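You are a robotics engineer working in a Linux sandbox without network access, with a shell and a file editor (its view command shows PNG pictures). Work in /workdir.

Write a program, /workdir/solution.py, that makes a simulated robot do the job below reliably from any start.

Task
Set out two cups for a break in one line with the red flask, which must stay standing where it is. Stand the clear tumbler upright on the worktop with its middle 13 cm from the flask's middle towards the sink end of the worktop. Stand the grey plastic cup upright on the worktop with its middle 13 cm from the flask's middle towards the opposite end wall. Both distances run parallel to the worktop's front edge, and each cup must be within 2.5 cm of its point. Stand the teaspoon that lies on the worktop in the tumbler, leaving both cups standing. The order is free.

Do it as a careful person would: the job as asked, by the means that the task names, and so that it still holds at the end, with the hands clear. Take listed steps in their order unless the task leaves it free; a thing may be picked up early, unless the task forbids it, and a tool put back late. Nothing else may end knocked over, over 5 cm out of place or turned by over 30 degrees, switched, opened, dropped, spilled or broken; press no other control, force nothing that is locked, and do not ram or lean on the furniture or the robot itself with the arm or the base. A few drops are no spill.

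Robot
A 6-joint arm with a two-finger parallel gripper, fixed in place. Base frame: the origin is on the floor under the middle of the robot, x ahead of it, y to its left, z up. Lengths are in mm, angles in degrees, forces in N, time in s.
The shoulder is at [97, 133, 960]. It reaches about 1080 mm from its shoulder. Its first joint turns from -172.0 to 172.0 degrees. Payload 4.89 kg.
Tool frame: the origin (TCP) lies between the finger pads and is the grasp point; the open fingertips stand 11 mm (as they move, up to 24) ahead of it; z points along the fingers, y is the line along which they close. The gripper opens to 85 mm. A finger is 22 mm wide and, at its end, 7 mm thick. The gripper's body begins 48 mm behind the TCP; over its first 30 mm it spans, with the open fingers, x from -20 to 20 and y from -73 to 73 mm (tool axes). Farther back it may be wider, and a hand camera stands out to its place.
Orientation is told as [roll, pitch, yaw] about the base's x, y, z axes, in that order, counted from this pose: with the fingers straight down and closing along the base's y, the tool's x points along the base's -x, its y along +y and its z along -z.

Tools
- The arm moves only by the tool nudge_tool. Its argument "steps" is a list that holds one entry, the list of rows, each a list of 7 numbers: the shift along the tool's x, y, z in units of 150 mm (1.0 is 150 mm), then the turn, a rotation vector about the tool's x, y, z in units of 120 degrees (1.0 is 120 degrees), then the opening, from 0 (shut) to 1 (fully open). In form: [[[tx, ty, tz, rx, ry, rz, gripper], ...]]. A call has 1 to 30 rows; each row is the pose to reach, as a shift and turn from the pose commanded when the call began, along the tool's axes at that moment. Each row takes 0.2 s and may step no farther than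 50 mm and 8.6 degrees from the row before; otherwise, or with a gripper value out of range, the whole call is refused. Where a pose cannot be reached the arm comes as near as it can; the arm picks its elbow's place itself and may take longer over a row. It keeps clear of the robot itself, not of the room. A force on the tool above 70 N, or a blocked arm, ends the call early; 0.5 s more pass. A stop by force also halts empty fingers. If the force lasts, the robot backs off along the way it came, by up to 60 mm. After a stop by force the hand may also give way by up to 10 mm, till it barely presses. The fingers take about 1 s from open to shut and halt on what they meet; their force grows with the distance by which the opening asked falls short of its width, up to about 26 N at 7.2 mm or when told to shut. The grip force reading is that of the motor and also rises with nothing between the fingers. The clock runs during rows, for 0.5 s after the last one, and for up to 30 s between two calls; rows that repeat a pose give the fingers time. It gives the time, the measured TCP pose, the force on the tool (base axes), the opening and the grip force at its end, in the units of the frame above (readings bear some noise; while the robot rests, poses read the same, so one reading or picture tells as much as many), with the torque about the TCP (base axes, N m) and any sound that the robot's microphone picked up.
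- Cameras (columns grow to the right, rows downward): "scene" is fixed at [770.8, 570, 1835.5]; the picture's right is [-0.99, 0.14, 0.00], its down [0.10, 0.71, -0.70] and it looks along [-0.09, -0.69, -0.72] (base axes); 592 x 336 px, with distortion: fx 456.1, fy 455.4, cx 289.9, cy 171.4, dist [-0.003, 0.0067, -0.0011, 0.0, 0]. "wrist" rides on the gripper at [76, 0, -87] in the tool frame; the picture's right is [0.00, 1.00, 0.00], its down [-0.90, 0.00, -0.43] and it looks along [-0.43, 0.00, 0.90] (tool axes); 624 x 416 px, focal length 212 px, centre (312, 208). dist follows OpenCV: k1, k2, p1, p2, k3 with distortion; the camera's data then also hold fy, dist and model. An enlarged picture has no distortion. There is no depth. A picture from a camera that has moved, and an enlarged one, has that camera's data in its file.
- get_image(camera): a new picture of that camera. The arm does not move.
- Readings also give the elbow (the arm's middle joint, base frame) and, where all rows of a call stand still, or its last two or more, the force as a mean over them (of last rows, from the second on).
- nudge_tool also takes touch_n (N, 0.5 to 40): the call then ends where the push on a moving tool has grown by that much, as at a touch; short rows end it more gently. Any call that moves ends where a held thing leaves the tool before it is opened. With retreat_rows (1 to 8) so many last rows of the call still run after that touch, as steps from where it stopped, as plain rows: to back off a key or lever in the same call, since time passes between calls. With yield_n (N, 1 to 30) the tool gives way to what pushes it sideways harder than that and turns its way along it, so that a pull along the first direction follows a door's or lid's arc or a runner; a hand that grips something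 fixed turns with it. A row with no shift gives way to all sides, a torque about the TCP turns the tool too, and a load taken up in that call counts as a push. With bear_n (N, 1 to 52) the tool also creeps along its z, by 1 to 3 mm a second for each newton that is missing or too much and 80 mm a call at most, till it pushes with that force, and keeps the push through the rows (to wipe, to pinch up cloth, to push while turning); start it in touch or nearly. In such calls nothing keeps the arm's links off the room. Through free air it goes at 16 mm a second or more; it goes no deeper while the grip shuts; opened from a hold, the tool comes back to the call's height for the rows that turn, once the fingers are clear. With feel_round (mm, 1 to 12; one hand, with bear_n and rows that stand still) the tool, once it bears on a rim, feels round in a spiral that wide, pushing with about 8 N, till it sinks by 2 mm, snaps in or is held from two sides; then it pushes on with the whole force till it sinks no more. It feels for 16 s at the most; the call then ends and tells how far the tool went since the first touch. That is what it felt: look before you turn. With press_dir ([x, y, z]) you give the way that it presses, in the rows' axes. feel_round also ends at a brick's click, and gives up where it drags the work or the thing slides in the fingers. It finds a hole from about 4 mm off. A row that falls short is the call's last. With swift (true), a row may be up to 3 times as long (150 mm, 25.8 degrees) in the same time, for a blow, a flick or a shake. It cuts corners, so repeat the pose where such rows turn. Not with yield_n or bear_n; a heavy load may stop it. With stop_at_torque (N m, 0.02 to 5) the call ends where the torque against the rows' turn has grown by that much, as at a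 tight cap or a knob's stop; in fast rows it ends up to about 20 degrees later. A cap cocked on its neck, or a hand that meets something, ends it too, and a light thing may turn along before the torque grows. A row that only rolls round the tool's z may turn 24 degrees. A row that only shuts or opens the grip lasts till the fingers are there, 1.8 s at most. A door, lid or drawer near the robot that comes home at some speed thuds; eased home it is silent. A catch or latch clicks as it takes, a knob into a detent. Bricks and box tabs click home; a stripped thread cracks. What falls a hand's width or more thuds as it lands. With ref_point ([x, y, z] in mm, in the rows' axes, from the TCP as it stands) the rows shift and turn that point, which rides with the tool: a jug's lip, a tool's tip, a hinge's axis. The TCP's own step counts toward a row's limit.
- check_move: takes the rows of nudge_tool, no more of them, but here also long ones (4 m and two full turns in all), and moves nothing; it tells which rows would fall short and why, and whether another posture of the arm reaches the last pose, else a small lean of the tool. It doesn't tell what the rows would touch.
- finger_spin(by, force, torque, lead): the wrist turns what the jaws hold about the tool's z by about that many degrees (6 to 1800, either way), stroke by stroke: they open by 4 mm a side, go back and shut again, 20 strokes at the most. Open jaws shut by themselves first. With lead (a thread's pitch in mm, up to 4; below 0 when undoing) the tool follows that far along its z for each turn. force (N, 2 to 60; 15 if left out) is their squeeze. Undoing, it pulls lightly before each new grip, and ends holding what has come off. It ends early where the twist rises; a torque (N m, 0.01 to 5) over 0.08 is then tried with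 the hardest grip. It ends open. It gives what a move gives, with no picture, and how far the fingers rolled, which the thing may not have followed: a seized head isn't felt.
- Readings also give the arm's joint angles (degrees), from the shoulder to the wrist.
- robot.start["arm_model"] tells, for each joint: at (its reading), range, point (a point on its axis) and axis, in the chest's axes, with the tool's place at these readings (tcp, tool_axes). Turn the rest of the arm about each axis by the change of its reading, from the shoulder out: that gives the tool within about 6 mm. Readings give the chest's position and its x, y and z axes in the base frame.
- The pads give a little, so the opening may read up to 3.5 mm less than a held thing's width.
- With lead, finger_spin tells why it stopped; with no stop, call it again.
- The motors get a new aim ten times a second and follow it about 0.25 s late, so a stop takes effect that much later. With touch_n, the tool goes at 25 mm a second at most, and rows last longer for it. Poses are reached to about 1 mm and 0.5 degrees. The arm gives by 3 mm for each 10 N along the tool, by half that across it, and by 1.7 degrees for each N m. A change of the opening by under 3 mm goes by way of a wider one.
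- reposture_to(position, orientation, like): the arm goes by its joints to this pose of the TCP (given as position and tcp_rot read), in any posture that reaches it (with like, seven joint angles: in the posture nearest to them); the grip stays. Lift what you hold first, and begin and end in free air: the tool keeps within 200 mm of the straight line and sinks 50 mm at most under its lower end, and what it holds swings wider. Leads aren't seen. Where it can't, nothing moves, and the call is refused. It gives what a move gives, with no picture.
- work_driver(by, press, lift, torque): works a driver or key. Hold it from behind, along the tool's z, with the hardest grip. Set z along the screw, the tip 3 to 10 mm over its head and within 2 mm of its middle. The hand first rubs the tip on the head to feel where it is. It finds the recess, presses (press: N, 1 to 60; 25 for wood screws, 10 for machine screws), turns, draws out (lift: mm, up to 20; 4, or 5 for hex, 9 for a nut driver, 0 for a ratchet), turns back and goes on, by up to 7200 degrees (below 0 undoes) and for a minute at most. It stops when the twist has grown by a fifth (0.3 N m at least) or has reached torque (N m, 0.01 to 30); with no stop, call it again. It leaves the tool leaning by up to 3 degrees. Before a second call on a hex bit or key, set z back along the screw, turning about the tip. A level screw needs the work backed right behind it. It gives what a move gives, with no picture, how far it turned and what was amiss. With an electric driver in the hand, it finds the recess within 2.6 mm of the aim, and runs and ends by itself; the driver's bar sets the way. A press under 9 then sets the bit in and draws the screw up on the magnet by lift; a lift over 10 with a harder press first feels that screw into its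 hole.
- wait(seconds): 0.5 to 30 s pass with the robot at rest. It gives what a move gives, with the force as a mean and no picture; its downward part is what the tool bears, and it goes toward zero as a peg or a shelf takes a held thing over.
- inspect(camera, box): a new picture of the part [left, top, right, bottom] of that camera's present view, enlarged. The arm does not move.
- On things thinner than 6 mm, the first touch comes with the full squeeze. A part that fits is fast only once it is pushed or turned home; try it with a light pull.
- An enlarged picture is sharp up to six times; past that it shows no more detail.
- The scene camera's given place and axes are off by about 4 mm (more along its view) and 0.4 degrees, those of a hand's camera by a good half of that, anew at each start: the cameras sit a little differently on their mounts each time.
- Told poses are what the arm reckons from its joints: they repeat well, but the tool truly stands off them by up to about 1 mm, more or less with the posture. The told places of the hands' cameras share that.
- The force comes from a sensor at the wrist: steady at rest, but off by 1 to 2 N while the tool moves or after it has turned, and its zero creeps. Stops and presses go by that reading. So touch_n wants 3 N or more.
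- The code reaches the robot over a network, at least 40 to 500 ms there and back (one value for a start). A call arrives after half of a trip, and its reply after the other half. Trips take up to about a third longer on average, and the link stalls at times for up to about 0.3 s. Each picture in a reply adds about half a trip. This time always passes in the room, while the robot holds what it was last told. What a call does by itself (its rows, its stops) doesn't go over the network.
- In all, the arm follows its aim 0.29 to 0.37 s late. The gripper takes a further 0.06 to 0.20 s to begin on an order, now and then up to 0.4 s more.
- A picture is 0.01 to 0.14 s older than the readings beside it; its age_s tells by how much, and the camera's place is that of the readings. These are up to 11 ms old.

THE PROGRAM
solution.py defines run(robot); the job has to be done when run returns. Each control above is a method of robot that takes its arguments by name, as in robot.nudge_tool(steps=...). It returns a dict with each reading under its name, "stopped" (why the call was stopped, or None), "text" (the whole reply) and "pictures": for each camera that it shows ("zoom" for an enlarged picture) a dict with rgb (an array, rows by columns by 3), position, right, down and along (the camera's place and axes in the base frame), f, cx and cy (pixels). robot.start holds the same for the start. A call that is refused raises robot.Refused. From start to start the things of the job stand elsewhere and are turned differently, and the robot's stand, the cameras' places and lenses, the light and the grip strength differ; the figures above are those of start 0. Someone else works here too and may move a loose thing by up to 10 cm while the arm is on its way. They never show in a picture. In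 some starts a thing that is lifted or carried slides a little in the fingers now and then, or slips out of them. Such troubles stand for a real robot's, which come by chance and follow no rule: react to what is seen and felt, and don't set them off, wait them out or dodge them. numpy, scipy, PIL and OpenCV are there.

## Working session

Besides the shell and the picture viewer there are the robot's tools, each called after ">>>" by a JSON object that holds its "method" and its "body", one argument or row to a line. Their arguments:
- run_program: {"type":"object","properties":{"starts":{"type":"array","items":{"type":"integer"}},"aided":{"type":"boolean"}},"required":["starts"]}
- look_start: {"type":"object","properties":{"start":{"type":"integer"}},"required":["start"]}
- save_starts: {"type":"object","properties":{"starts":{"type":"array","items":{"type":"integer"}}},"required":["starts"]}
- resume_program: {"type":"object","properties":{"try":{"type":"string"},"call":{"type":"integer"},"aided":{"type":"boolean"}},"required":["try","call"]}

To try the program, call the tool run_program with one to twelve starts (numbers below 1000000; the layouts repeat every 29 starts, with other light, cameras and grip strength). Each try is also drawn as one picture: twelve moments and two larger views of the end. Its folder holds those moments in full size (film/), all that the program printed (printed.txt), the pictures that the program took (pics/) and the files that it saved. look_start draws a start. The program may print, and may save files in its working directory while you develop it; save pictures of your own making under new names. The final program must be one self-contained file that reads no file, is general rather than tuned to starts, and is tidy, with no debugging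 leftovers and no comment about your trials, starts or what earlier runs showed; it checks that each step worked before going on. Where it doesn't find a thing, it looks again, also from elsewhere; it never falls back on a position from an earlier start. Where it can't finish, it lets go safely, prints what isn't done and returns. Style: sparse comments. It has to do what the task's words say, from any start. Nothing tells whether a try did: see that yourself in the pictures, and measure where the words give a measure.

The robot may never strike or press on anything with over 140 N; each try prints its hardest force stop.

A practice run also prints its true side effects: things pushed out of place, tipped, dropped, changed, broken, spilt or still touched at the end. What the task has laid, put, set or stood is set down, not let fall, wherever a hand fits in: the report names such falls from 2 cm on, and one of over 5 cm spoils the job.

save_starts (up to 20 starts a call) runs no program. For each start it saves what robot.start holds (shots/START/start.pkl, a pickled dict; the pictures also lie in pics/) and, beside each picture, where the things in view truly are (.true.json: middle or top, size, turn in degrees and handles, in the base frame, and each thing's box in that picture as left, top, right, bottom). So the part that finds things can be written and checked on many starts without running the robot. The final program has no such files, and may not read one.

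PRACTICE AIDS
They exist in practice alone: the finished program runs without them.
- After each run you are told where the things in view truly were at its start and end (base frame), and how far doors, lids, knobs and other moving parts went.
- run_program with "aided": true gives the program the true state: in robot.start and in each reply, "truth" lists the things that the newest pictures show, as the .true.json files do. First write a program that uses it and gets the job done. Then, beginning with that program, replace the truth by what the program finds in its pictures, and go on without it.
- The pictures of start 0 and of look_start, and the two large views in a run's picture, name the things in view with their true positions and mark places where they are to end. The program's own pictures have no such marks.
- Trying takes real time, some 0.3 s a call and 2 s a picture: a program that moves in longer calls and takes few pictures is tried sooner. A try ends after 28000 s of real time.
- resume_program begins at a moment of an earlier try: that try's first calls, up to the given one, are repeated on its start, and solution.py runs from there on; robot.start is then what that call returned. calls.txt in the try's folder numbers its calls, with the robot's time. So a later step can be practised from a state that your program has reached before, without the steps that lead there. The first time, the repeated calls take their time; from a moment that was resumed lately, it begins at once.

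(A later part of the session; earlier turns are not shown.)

View /workdir/dev/ov_s0.png

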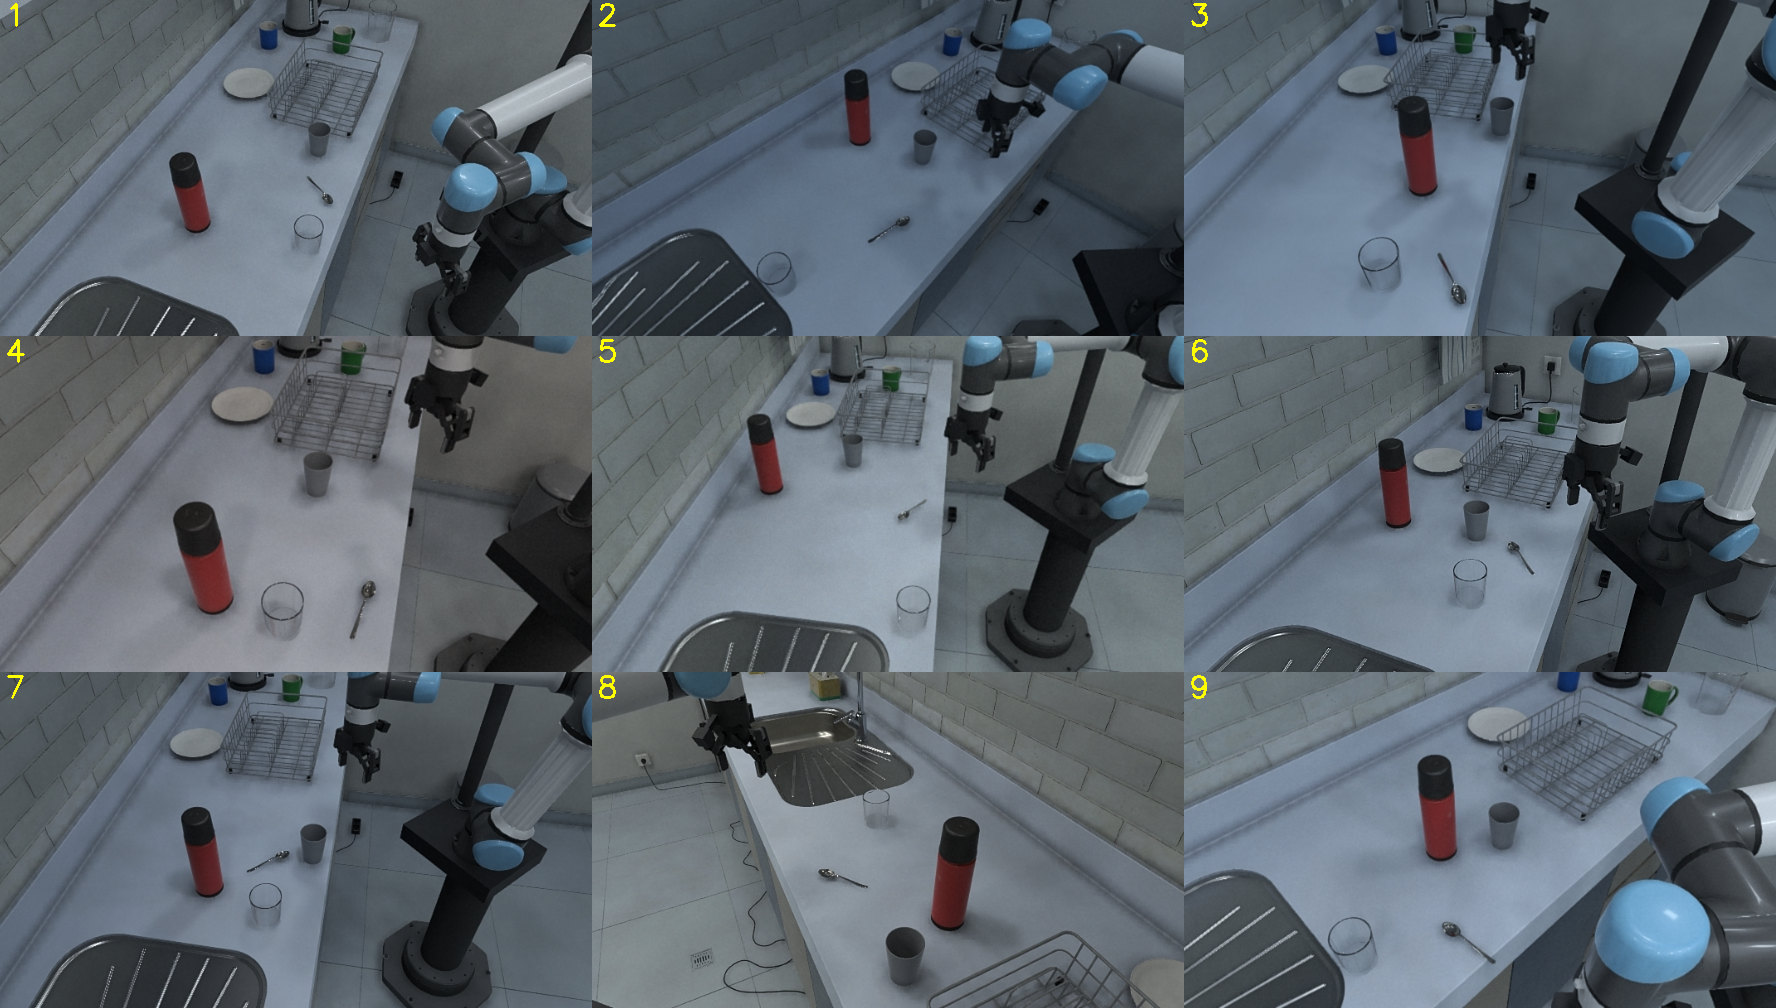

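View /workdir/dev/ov_s1.png

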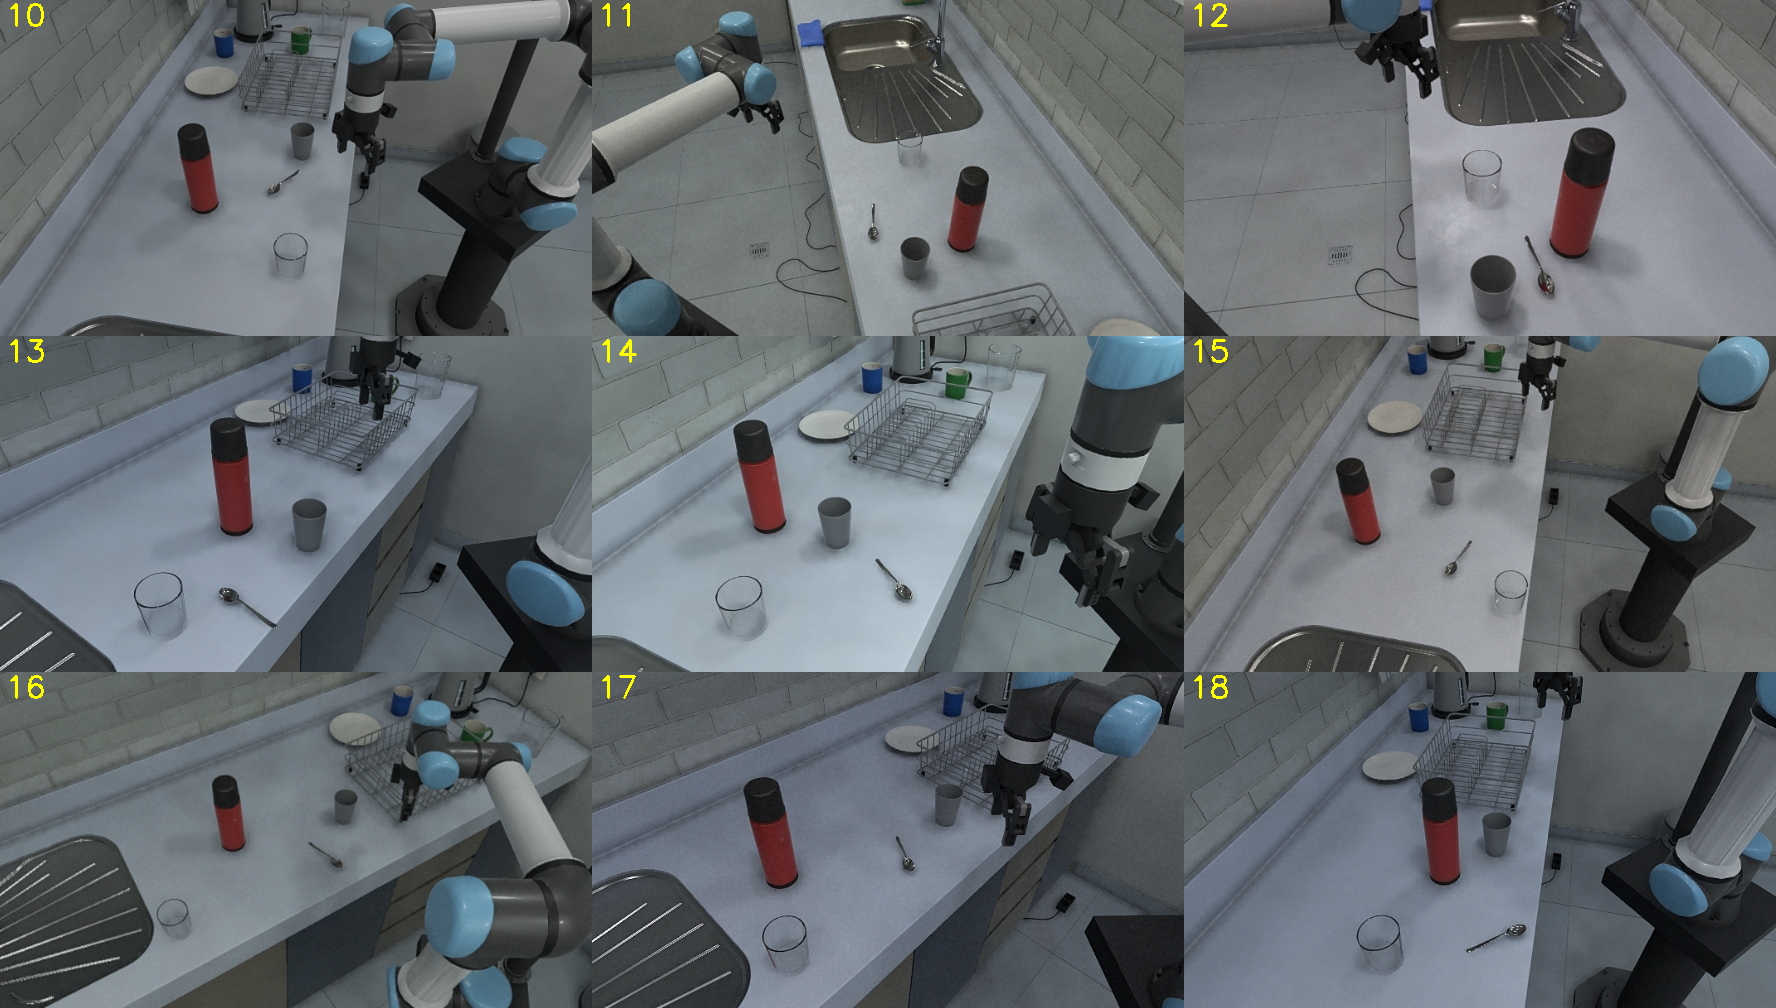

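```bash
cd /workdir; cat > solution.py <<'E'
import numpy as np, pickle
from scipy.spatial.transform import Rotation as Rot
R0=np.diag([-1.,1,-1])
def pose(r): return np.array(r['position'],float), Rot.from_euler('xyz',r['tcp_rot'],degrees=True).as_matrix()@R0
def aim(yaw,tilt): return Rot.from_euler('yz',[-tilt,yaw],degrees=True).as_matrix()@R0
def run(robot):
    st={'r':robot.start}; log=[]
    def go(p,R,g=1):
        p0,Ra=pose(st['r']); d=Ra.T@(np.array(p)-p0); w=Rot.from_matrix(Ra.T@R).as_rotvec(degrees=True)
        n=int(max(np.linalg.norm(d)/40,np.linalg.norm(w)/8))+1
        rows=[[*(d*k/n/150),*(w*k/n/120),g] for k in range(1,n+1)]
        st['r']=robot.nudge_tool(steps=[[[float(v) for v in r] for r in rows+rows[-1:]]]); print(st['r']['text'], list(st['r']), list(st['r'].get('pictures',{}))); log.append(st['r'])
    def proj(c,P):
        d=np.array(P)-c['position']; return np.array([c['cx']+c['f']*(d@c['right'])/(d@c['along']),c['cy']+c['f']*(d@c['down'])/(d@c['along'])])
    sc=robot.start['pictures']['scene']
    def zoom(P,h):
        u=proj(sc,P); r=robot.inspect(camera='scene',box=[int(max(0,u[0]-h)),int(max(0,u[1]-h)),int(min(592,u[0]+h)),int(min(336,u[1]+h))]); log.append(r)
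        print(r['text'],{k:(v if k!='rgb' else v.shape) for k,v in r['pictures']['zoom'].items()})
    print(robot.start['truth'])
    T={t['name']:t for t in robot.start['truth']}
    for n,h in (('tumbler',32),('plastic cup',30),('teaspoon',32),('vacuum flask',56)): zoom(T[n]['centre'],h)
    go([700,-150,1180],aim(-45,0)); r=robot.get_image(camera='wrist'); log.append(r); print(r['text'],list(r))
    go([740,-130,1000],aim(-8,0)); zoom([740,-130,1080],90)
    go([740,-130,1000],aim(82,0)); zoom([740,-130,1080],90)
    c=T['tumbler']['centre']
    go([c[0]-40,c[1],1010],aim(-10,25)); log.append(robot.get_image(camera='wrist'))
    go([c[0]-20,c[1]+3,975],aim(-10,25)); log.append(robot.get_image(camera='wrist'))
    go([760,-200,1020],aim(-10,25)); log.append(robot.get_image(camera='wrist'))
    c=T['plastic cup']['centre']
    go([c[0]-40,c[1]+20,1020],aim(-30,25)); log.append(robot.get_image(camera='wrist'))
    go([c[0]-40,c[1]+20,1020],aim(-30,25),0); log.append(robot.get_image(camera='wrist'))
    r=robot.check_move(steps=[[[-4,0,1,0,0,0,1]]]); print(r)
    pickle.dump(log,open('log.pkl','wb'))
E
```

```text
(no output)
```

>>> {"method": "run_program", "body": {
  "starts": [0],
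  "aided": true
}}

```text
start 0: the program ran to its end; ended at 22 s after 21 calls; force stops 0; side effects: none; picture: runs/002_start0/film.png
truly, at the start (base frame, mm): tumbler middle [871.0, -48.0, 896.0], turned -137.0 degrees; right worktop top [472.0, -713.0, 850.0], turned -135.0 degrees; plastic cup middle [643.0, -313.0, 900.0], turned -8.0 degrees; teaspoon middle [806.0, -230.0, 857.0], turned -6.0 degrees; glass top [871.0, -48.0, 862.0], turned -137.0 degrees; vacuum flask middle [784.0, -418.0, 976.0], turned -135.0 degrees
truly, at the end (base frame, mm): tumbler middle [871.0, -48.0, 896.0], turned -137.0 degrees; right worktop top [472.0, -713.0, 850.0], turned -135.0 degrees; plastic cup middle [643.0, -313.0, 900.0], turned -8.0 degrees; teaspoon middle [806.0, -230.0, 857.0], turned -6.0 degrees; glass top [871.0, -48.0, 862.0], turned -137.0 degrees; vacuum flask middle [784.0, -418.0, 976.0], turned -135.0 degrees; flask cup middle [784.0, -418.0, 1082.0], turned -135.0 degrees; dish rack middle [386.0, -661.0, 913.0], turned -135.0 degrees
 [108.0, -35.1, 1381.0]
joints allow a turn about the tool's z of: [180.0, -160.0]
chest position: [-0.0, 0.1, 960.0]
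chest axes: [[1.0, 0.0, 0.0], [0.0, 1.0, 0.0], [0.0, 0.0, 1.0]] ['stopped', 'text', 'clock', 'position', 'tcp_rot', 'ft_force', 'moment', 'width', 'gripper_force', 'joint angles', 'elbow', "joints allow a turn about the tool's z of", 'chest position', 'chest axes', 'truth', 'pictures'] []
clock: 21.2
position: [603.1, -293.2, 1019.9]
tcp_rot: [-0.2, -25.2, -30.0]
ft_force: [-0.6, -1.2, -1.2]
moment: [0.07, -0.15, 0.17]
width: 0.0
gripper_force: 21.1
joint angles: [-43.0, 8.0, 0.0, 109.9, 142.7, 84.7, -11.8]
elbow: [108.0, -35.1, 1381.0]
joints allow a turn about the tool's z of: [180.0, -160.0]
chest position: [-0.0, 0.1, 960.0]
chest axes: [[1.0, 0.0, 0.0], [0.0, 1.0, 0.0], [0.0, 0.0, 1.0]] ['stopped', 'text', 'clock', 'position', 'tcp_rot', 'ft_force', 'moment', 'width', 'gripper_force', 'joint angles', 'elbow', "joints allow a turn about the tool's z of", 'chest position', 'chest axes', 'truth', 'pictures'] []
{'stopped': None, 'text': 'would fall short: row 1 (row 1: joint 3 at its end (1 is at the shoulder); short by 266.0 mm and 0.0 degrees; no clear posture reaches the last pose from here)', 'would fall short': 'row 1 (row 1: joint 3 at its end (1 is at the shoulder); short by 266.0 mm and 0.0 degrees; no clear posture reaches the last pose from here)', 'truth': [{'name': 'tumbler', 'centre': [871.0, -48.0, 896.0], 'size': [80.0, 78.0, 92.0], 'yaw': -137.0, 'tilt': 0, 'foot_top_z': [850.0, 942.0]}, {'name': 'right worktop', 'top': [472.0, -713.0, 850.0], 'size': [1580.0, 670.0], 'yaw': -135.0}, {'name': 'plastic cup', 'centre': [643.0, -313.0, 900.0], 'size': [74.0, 72.0, 100.0], 'yaw': -8.0, 'tilt': 0, 'foot_top_z': [850.0, 950.0]}, {'name': 'teaspoon', 'centre': [806.0, -230.0, 857.0], 'size': [140.0, 29.0, 14.0], 'yaw': -6.0, 'tilt': 0, 'foot_top_z': [850.0, 864.0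], 'handles': [[787.0, -228.0, 857.0]]}, {'name': 'glass', 'top': [871.0, -48.0, 862.0], 'size': [49.0, 49.0], 'yaw': -137.0}, {'name': 'vacuum flask', 'centre': [784.0, -418.0, 976.0], 'size': [76.0, 76.0, 253.0], 'yaw': -135.0, 'tilt': 0, 'foot_top_z': [850.0, 1103.0]}, {'name': 'flask cup', 'centre': [784.0, -418.0, 1082.0], 'size': [74.0, 72.0, 66.0], 'yaw': -135.0, 'tilt': 0, 'foot_top_z': [1049.0, 1115.0]}, {'name': 'dish rack', 'centre': [386.0, -661.0, 913.0], 'size': [420.0, 320.0, 125.0], 'yaw': -135.0, 'tilt': 0, 'foot_top_z': [850.0, 975.0]}], 'pictures': {}}
```

```bash
cd /workdir; ls -R runs/002_start0 | head -60; cat runs/002_start0/calls.txt | cut -c1-150; grep -E "^(position|tcp_rot|ft_force|moment|joint an)|zoom|'f'" runs/002_start0/printed.txt | cut -c1-400
cat > dev/mont.py <<'E'
import cv2,numpy as np,sys
def mont(ims,cols,h,out,w=None):
    L=[cv2.resize(a,(int(a.shape[1]*h/a.shape[0]),h),interpolation=cv2.INTER_AREA if a.shape[0]>h else cv2.INTER_CUBIC) for a in ims]
    w=max(a.shape[1] for a in L)
    L=[np.pad(a,((0,0),(0,w-a.shape[1]),(0,0))) for a in L]
    while len(L)%cols: L.append(np.zeros_like(L[0]))
    cv2.imwrite(out,np.vstack([np.hstack(L[i:i+cols]) for i in range(0,len(L),cols)]))
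if __name__=='__main__':
    mont([cv2.imread(f) for f in sys.argv[4:]],int(sys.argv[2]),int(sys.argv[3]),sys.argv[1])
E
python3 dev/mont.py dev/a.png 3 560 runs/002_start0/pics/*zoom*.png;python3 dev/mont.py dev/b.png 3 416 runs/002_start0/pics/0[0-9][1-9]*wrist*.png
```

```text
runs/002_start0:
calls.txt
film
film.png
log.pkl
pics
printed.txt
solution.py

runs/002_start0/film:
00_0s.png
01_0s.png
02_6s.png
03_6s.png
04_6s.png
05_13s.png
06_13s.png
07_19s.png
08_19s.png
09_19s.png
10_22s.png
11_22s.png

runs/002_start0/pics:
000_scene.json
000_scene.png
000_wrist.json
000_wrist.png
001_zoom.json
001_zoom.png
002_zoom.json
002_zoom.png
003_zoom.json
003_zoom.png
004_zoom.json
004_zoom.png
006_wrist.json
006_wrist.png
009_zoom.json
009_zoom.png
011_zoom.json
011_zoom.png
014_wrist.json
014_wrist.png
016_wrist.json
016_wrist.png
018_wrist.json
018_wrist.png
021_wrist.json
021_wrist.png
023_wrist.json
023_wrist.png
1 0.1 s inspect
2 0.4 s inspect
3 0.7 s inspect
4 0.9 s inspect
5 3.4 s nudge_tool
6 3.6 s get_image
7 5.6 s nudge_tool
8 5.8 s inspect
9 9.3 s nudge_tool
10 9.5 s inspect
11 12.9 s nudge_tool
12 13.1 s get_image
13 14.6 s nudge_tool
14 14.8 s get_image
15 16.8 s nudge_tool
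16 17.0 s get_image
17 19.1 s nudge_tool
18 19.3 s get_image
19 21.2 s nudge_tool
20 21.3 s get_image
21 21.6 s check_move
5.21 times; it has an f, cx and cy of its own {'position': array([ 770.8,  570. , 1835.5]), 'right': array([-0.9908,  0.1356,  0.    ]), 'down': array([ 0.097 ,  0.709 , -0.6985]), 'along': array([-0.0947, -0.6921, -0.7156]), 'f': 2375.6, 'cx': 696.6, 'cy': -326.9, 'age_s': 0.1, 'rgb': (335, 592, 3)}
5.57 times; it has an f, cx and cy of its own {'position': array([ 770.8,  570. , 1835.5]), 'right': array([-0.9908,  0.1356,  0.    ]), 'down': array([ 0.097 ,  0.709 , -0.6985]), 'along': array([-0.0947, -0.6921, -0.7156]), 'f': 2539.6, 'cx': 284.1, 'cy': 141.3, 'age_s': 0.113, 'rgb': (335, 592, 3)}
5.22 times; it has an f, cx and cy of its own {'position': array([ 770.8,  570. , 1835.5]), 'right': array([-0.9908,  0.1356,  0.    ]), 'down': array([ 0.097 ,  0.709 , -0.6985]), 'along': array([-0.0947, -0.6921, -0.7156]), 'f': 2378.6, 'cx': 571.9, 'cy': -60.7, 'age_s': 0.106, 'rgb': (335, 592, 3)}
2.98 times; it has an f, cx and cy of its own {'position': array([ 770.8,  570. , 1835.5]), 'right': array([-0.9908,  0.1356,  0.    ]), 'down': array([ 0.097 ,  0.709 , -0.6985]), 'along': array([-0.0947, -0.6921, -0.7156]), 'f': 1361.0, 'cx': 450.8, 'cy': 272.8, 'age_s': 0.108, 'rgb': (335, 592, 3)}
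position: [699.6, -149.9, 1180.0]
tcp_rot: [0.0, 0.2, -45.0]
ft_force: [-1.2, -1.7, 0.8]
moment: [0.17, -0.21, 0.02]
joint angles: [-25.0, 21.8, 0.0, 58.2, 79.8, 89.9, 20.0]
position: [740.3, -130.5, 1000.3]
tcp_rot: [-0.2, -0.2, -7.9]
ft_force: [-0.8, -0.5, 0.4]
moment: [0.07, -0.12, 0.01]
joint angles: [-22.0, 27.8, 0.0, 76.0, 104.1, 90.1, -14.1]
1.86 times; it has an f, cx and cy of its own {'position': array([ 770.8,  570. , 1835.5]), 'right': array([-0.9908,  0.1356,  0.    ]), 'down': array([ 0.097 ,  0.709 , -0.6985]), 'along': array([-0.0947, -0.6921, -0.7156]), 'f': 846.2, 'cx': 349.6, 'cy': 143.6, 'age_s': 0.123, 'rgb': (335, 592, 3)}
position: [740.7, -129.9, 999.4]
tcp_rot: [-0.1, -0.2, 81.9]
ft_force: [2.5, 3.0, -3.2]
moment: [-0.24, 0.4, -0.03]
joint angles: [-22.0, 27.9, 0.0, 76.0, 104.0, 89.8, -104.0]
1.86 times; it has an f, cx and cy of its own {'position': array([ 770.8,  570. , 1835.5]), 'right': array([-0.9908,  0.1356,  0.    ]), 'down': array([ 0.097 ,  0.709 , -0.6985]), 'along': array([-0.0947, -0.6921, -0.7156]), 'f': 846.2, 'cx': 349.6, 'cy': 143.6, 'age_s': 0.1, 'rgb': (335, 592, 3)}
position: [831.1, -48.2, 1009.6]
tcp_rot: [-0.2, -24.7, -9.9]
ft_force: [-0.7, 0.4, -2.5]
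moment: [-0.08, -0.22, 0.07]
joint angles: [-14.1, 28.6, 0.0, 83.1, 136.4, 88.5, -3.8]
position: [851.1, -44.7, 975.4]
tcp_rot: [-0.2, -25.2, -9.9]
ft_force: [-0.8, 0.5, -1.1]
moment: [-0.08, -0.15, 0.06]
joint angles: [-13.4, 32.9, 0.0, 81.9, 140.0, 88.7, -3.2]
position: [759.3, -200.4, 1019.3]
tcp_rot: [0.4, -24.9, -10.1]
ft_force: [-0.3, -0.6, -2.5]
moment: [0.07, -0.18, 0.11]
joint angles: [-29.5, 22.1, 0.0, 91.1, 136.8, 81.5, -17.8]
position: [603.3, -292.0, 1020.3]
tcp_rot: [0.1, -24.9, -30.1]
ft_force: [-2.0, -1.8, -0.8]
moment: [0.17, -0.31, 0.24]
joint angles: [-43.0, 8.0, 0.0, 109.7, 142.0, 84.5, -11.7]
position: [603.1, -293.2, 1019.9]
tcp_rot: [-0.2, -25.2, -30.0]
ft_force: [-0.6, -1.2, -1.2]
moment: [0.07, -0.15, 0.17]
joint angles: [-43.0, 8.0, 0.0, 109.9, 142.7, 84.7, -11.8]
```

View /workdir/dev/a.png

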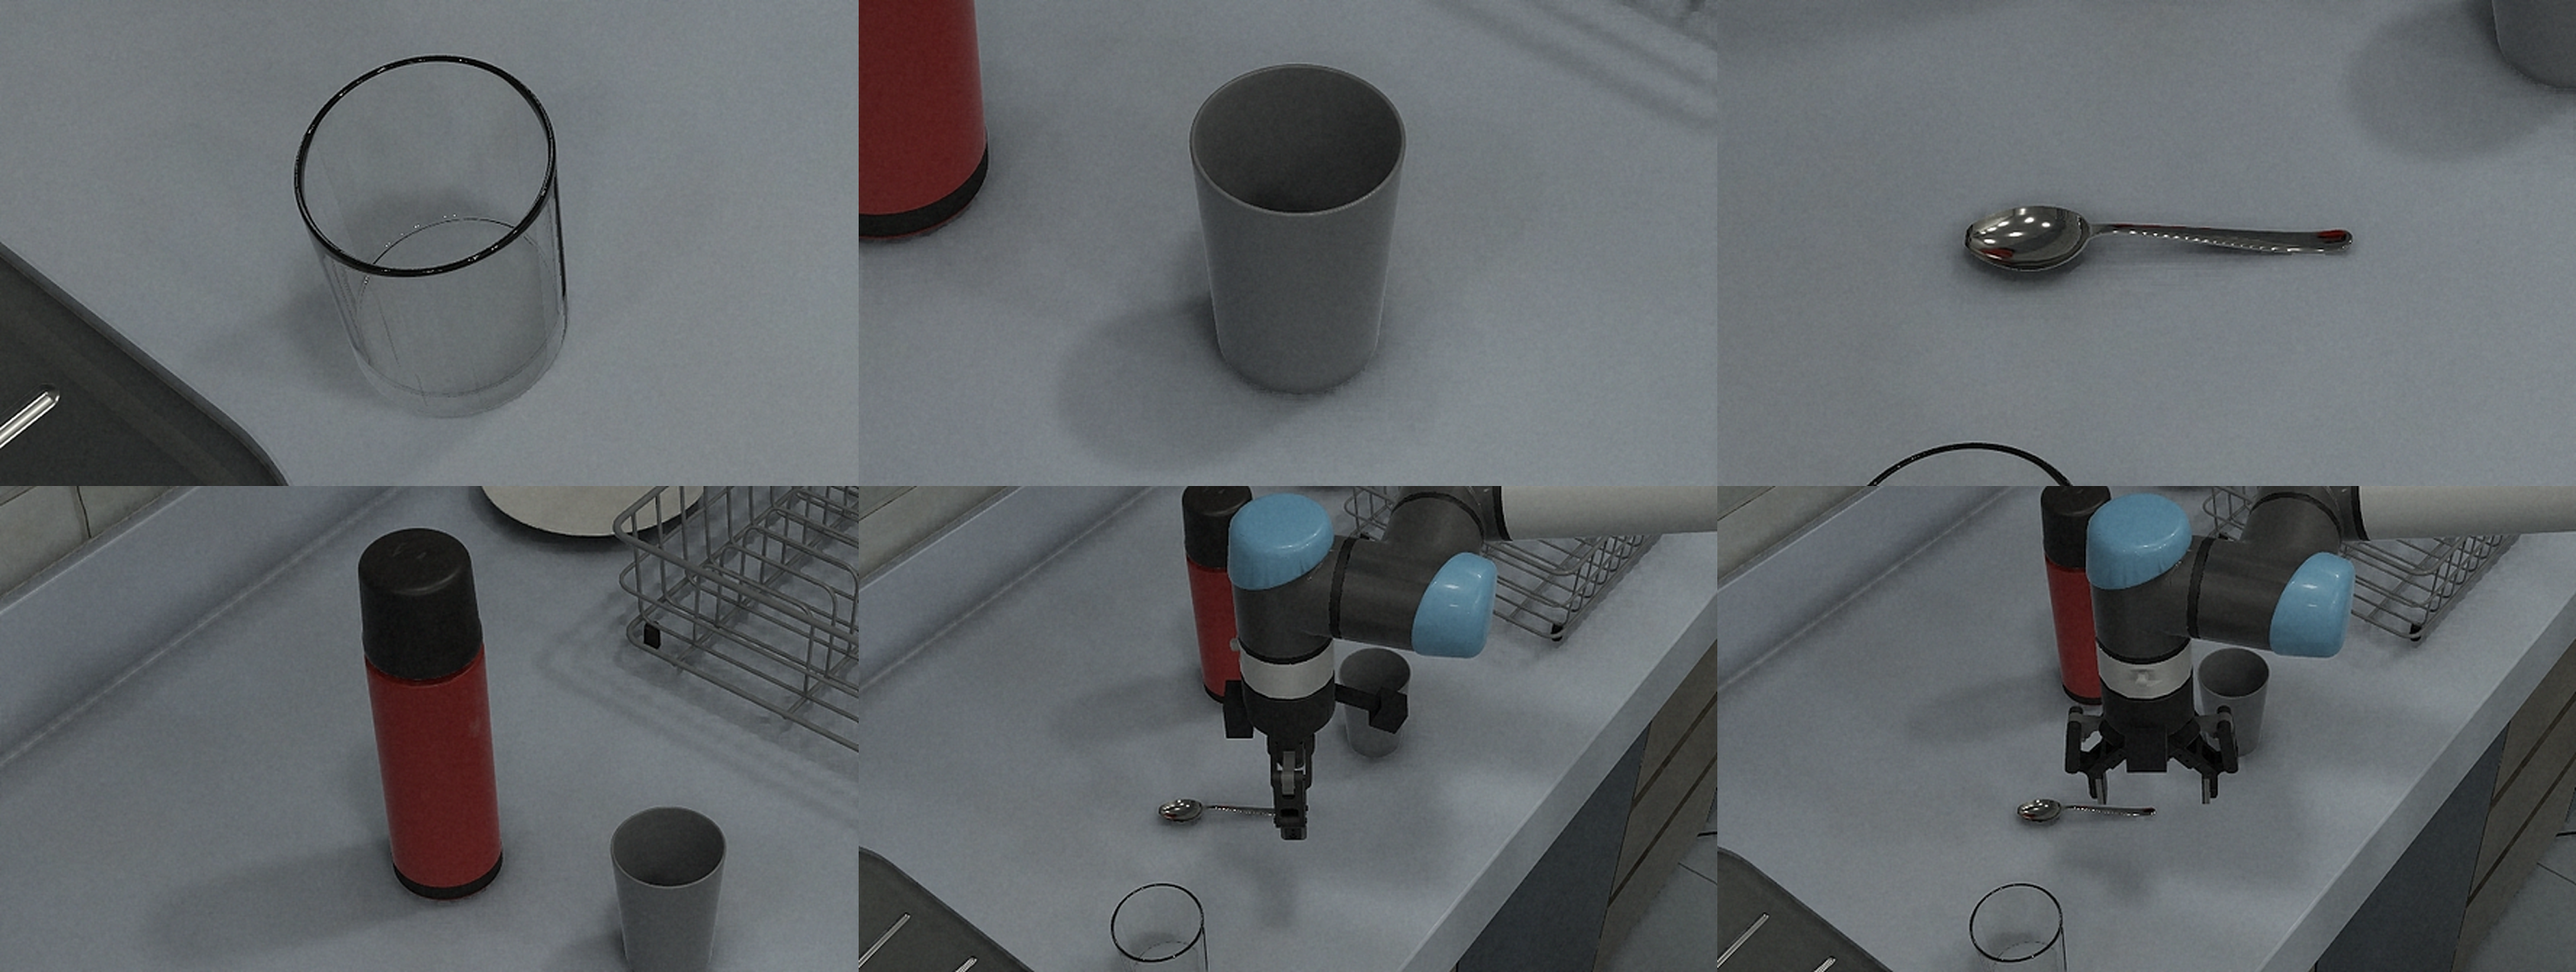

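View /workdir/dev/b.png

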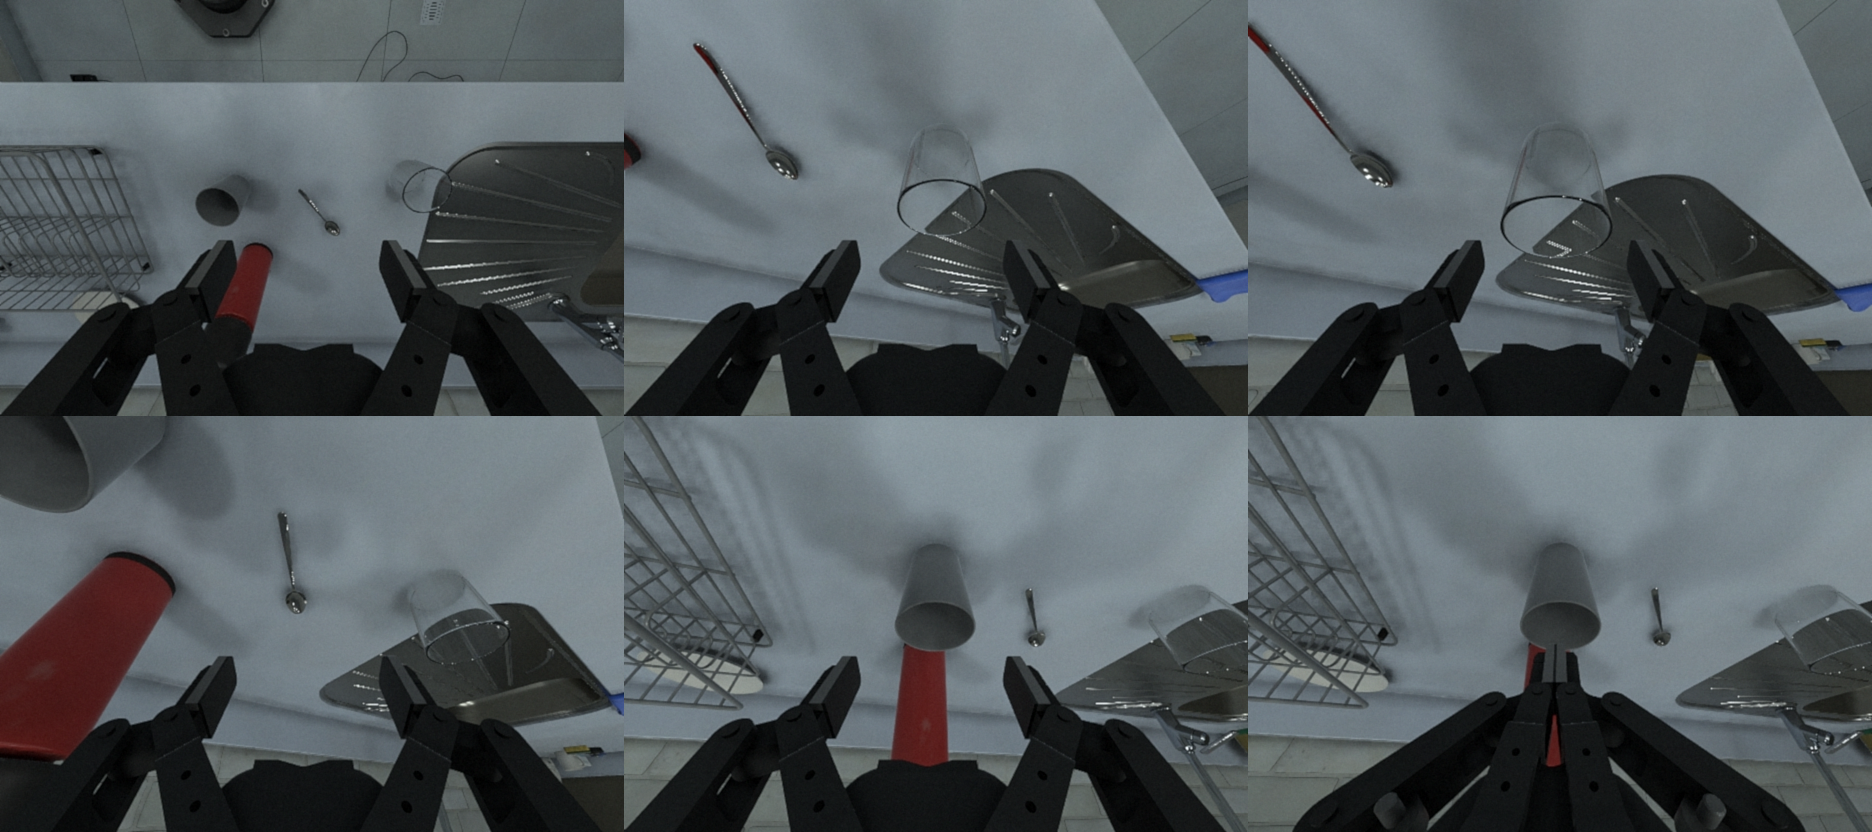

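```bash
cd /workdir; cat > dev/m1.py <<'E'
import pickle,numpy as np,cv2,sys
sys.path.insert(0,'dev')
from mont import mont
from scipy.spatial.transform import Rotation as Rot
from scipy.optimize import minimize
from scipy.ndimage import map_coordinates,gaussian_filter
log=pickle.load(open('runs/002_start0/log.pkl','rb'))
Z=[r['pictures']['zoom'] for r in log if 'zoom' in r['pictures']]
print([list(r) for r in log if 'zoom' in r['pictures']][0],[list(r) for r in log if 'wrist' in r['pictures']][0])
def proj(c,P):
    d=np.array(P)-c['position']; return np.stack([c['cx']+c['f']*(d@c['right'])/(d@c['along']),c['cy']+c['f']*(d@c['down'])/(d@c['along'])],-1)
R0=np.diag([-1.,1,-1])
out=[]
for c,yaw,ax in((Z[4],-8,0),(Z[5],82,1)):
    R=Rot.from_euler('z',yaw,degrees=True).as_matrix()@R0
    a,b=np.meshgrid(np.arange(-120,200,.5),np.arange(-340,40,.5))
    P=np.array([740,-130,1000])+a[...,None]*R[:,ax]+b[...,None]*R[:,2]
    u=proj(c,P).astype(np.float32)
    im=cv2.remap(c['rgb'],u[...,0],u[...,1],cv2.INTER_CUBIC); im=(255*(im/255.)**.55).astype(np.uint8)
    for x in range(-100,200,50): cv2.line(im,((x+120)*2,0),((x+120)*2,760),(255,255,0) if x else (255,0,0),1)
    for z in range(-300,40,50): cv2.line(im,(0,(z+340)*2),(640,(z+340)*2),(255,255,0) if z else (255,0,0),1)
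    out.append(im[...,::-1])
mont(out,2,760,'dev/a.png')
out=[]
for c,ctr,rings in((Z[0],(871,-48),[(38,92),(35,0)]),(Z[1],(643,-313),[(36.5,100),(28,0)]),(Z[3],(784,-418),[(37,0),(38,12),(38,196),(34,262)])):
    im=cv2.resize(c['rgb'],None,fx=2,fy=2,interpolation=cv2.INTER_CUBIC)
    t=np.linspace(0,6.283,50)
    for r,h in rings:
        u=proj(c,np.c_[ctr[0]+r*np.cos(t),ctr[1]+r*np.sin(t),0*t+850+h])
        for p in u: cv2.circle(im,(int(p[0]*2),int(p[1]*2)),1,(0,255,0),-1)
    out.append(im[:,350:850,::-1])
mont(out,3,670,'dev/b.png')
E
python3 dev/m1.py
```

```text
['stopped', 'text', '5.21 times; it has an f, cx and cy of its own', 'truth', 'pictures'] ['stopped', 'text', 'taken', 'truth', 'pictures']
```

View /workdir/dev/a.png

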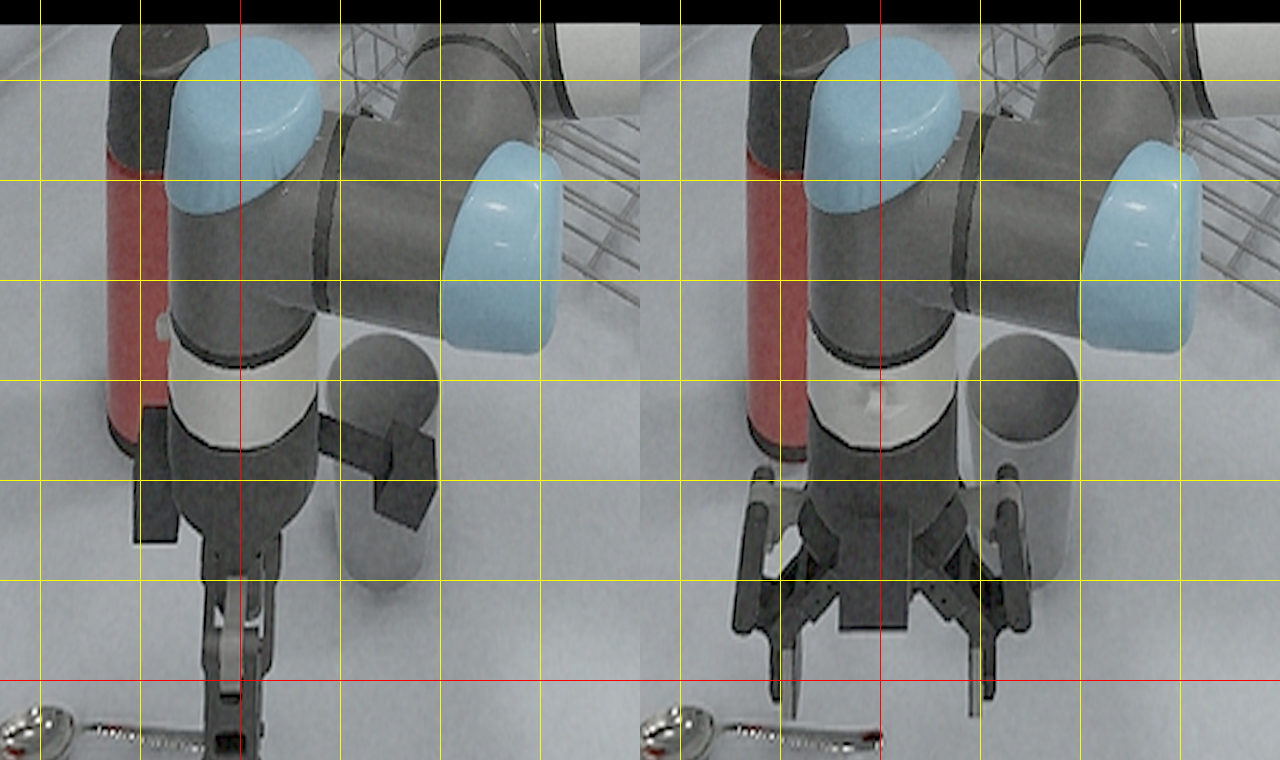

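View /workdir/dev/b.png

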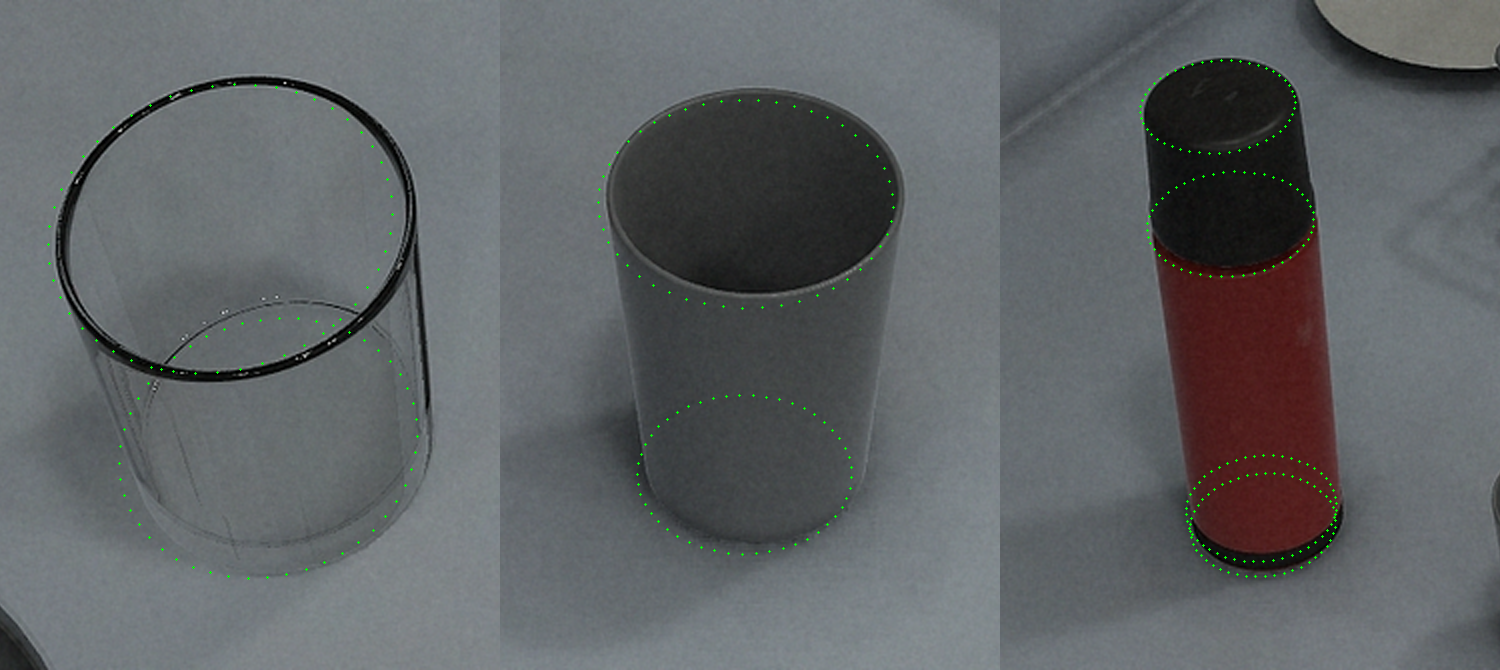

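```bash
cd /workdir; cat > dev/m2.py <<'E'
import pickle,numpy as np,cv2,sys
sys.path.insert(0,'dev')
from mont import mont
log=pickle.load(open('runs/002_start0/log.pkl','rb'))
Z=[r['pictures']['zoom'] for r in log if 'zoom' in r['pictures']]
W=[r['pictures']['wrist'] for r in log if 'wrist' in r['pictures']]
def proj(c,P):
    d=np.array(P)-c['position']; return np.stack([c['cx']+c['f']*(d@c['right'])/(d@c['along']),c['cy']+c['f']*(d@c['down'])/(d@c['along'])],-1)
out=[]
y=np.radians(-6);e=np.array([np.cos(y),np.sin(y),0]);n=np.array([-e[1],e[0],0])
for c in [Z[2]]+W[:4]:
    a,b=np.meshgrid(np.arange(-90,90,.2),np.arange(25,-25,-.2))
    P=np.array([806,-230,857])+a[...,None]*e+b[...,None]*n
    d=c['position']-[806,-230,857];print(d@e,d@n,d[2])
    u=proj(c,P).astype(np.float32)
    im=cv2.remap(c['rgb'],u[...,0],u[...,1],cv2.INTER_CUBIC); im=(255*(im/255.)**.7).astype(np.uint8)
    for x in range(-70,71,10): cv2.line(im,((x+90)*5,120),((x+90)*5,130),(255,255,0),1)
    out.append(im[...,::-1])
mont(out,2,250,'dev/a.png')
E
python3 dev/m2.py; python3 dev/mont.py dev/b.png 2 400 runs/002_start0/film/02_6s.png runs/002_start0/film/11_22s.png
```

```text
-118.62994133108604 791.9381143875972 978.5
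-172.5963212775289 117.20081007170562 409.0
-98.90219121678763 191.91322667423933 199.5
-79.7073180384498 197.75162060301153 164.39999999999998
-154.3578198095858 32.644041778423286 208.5
```

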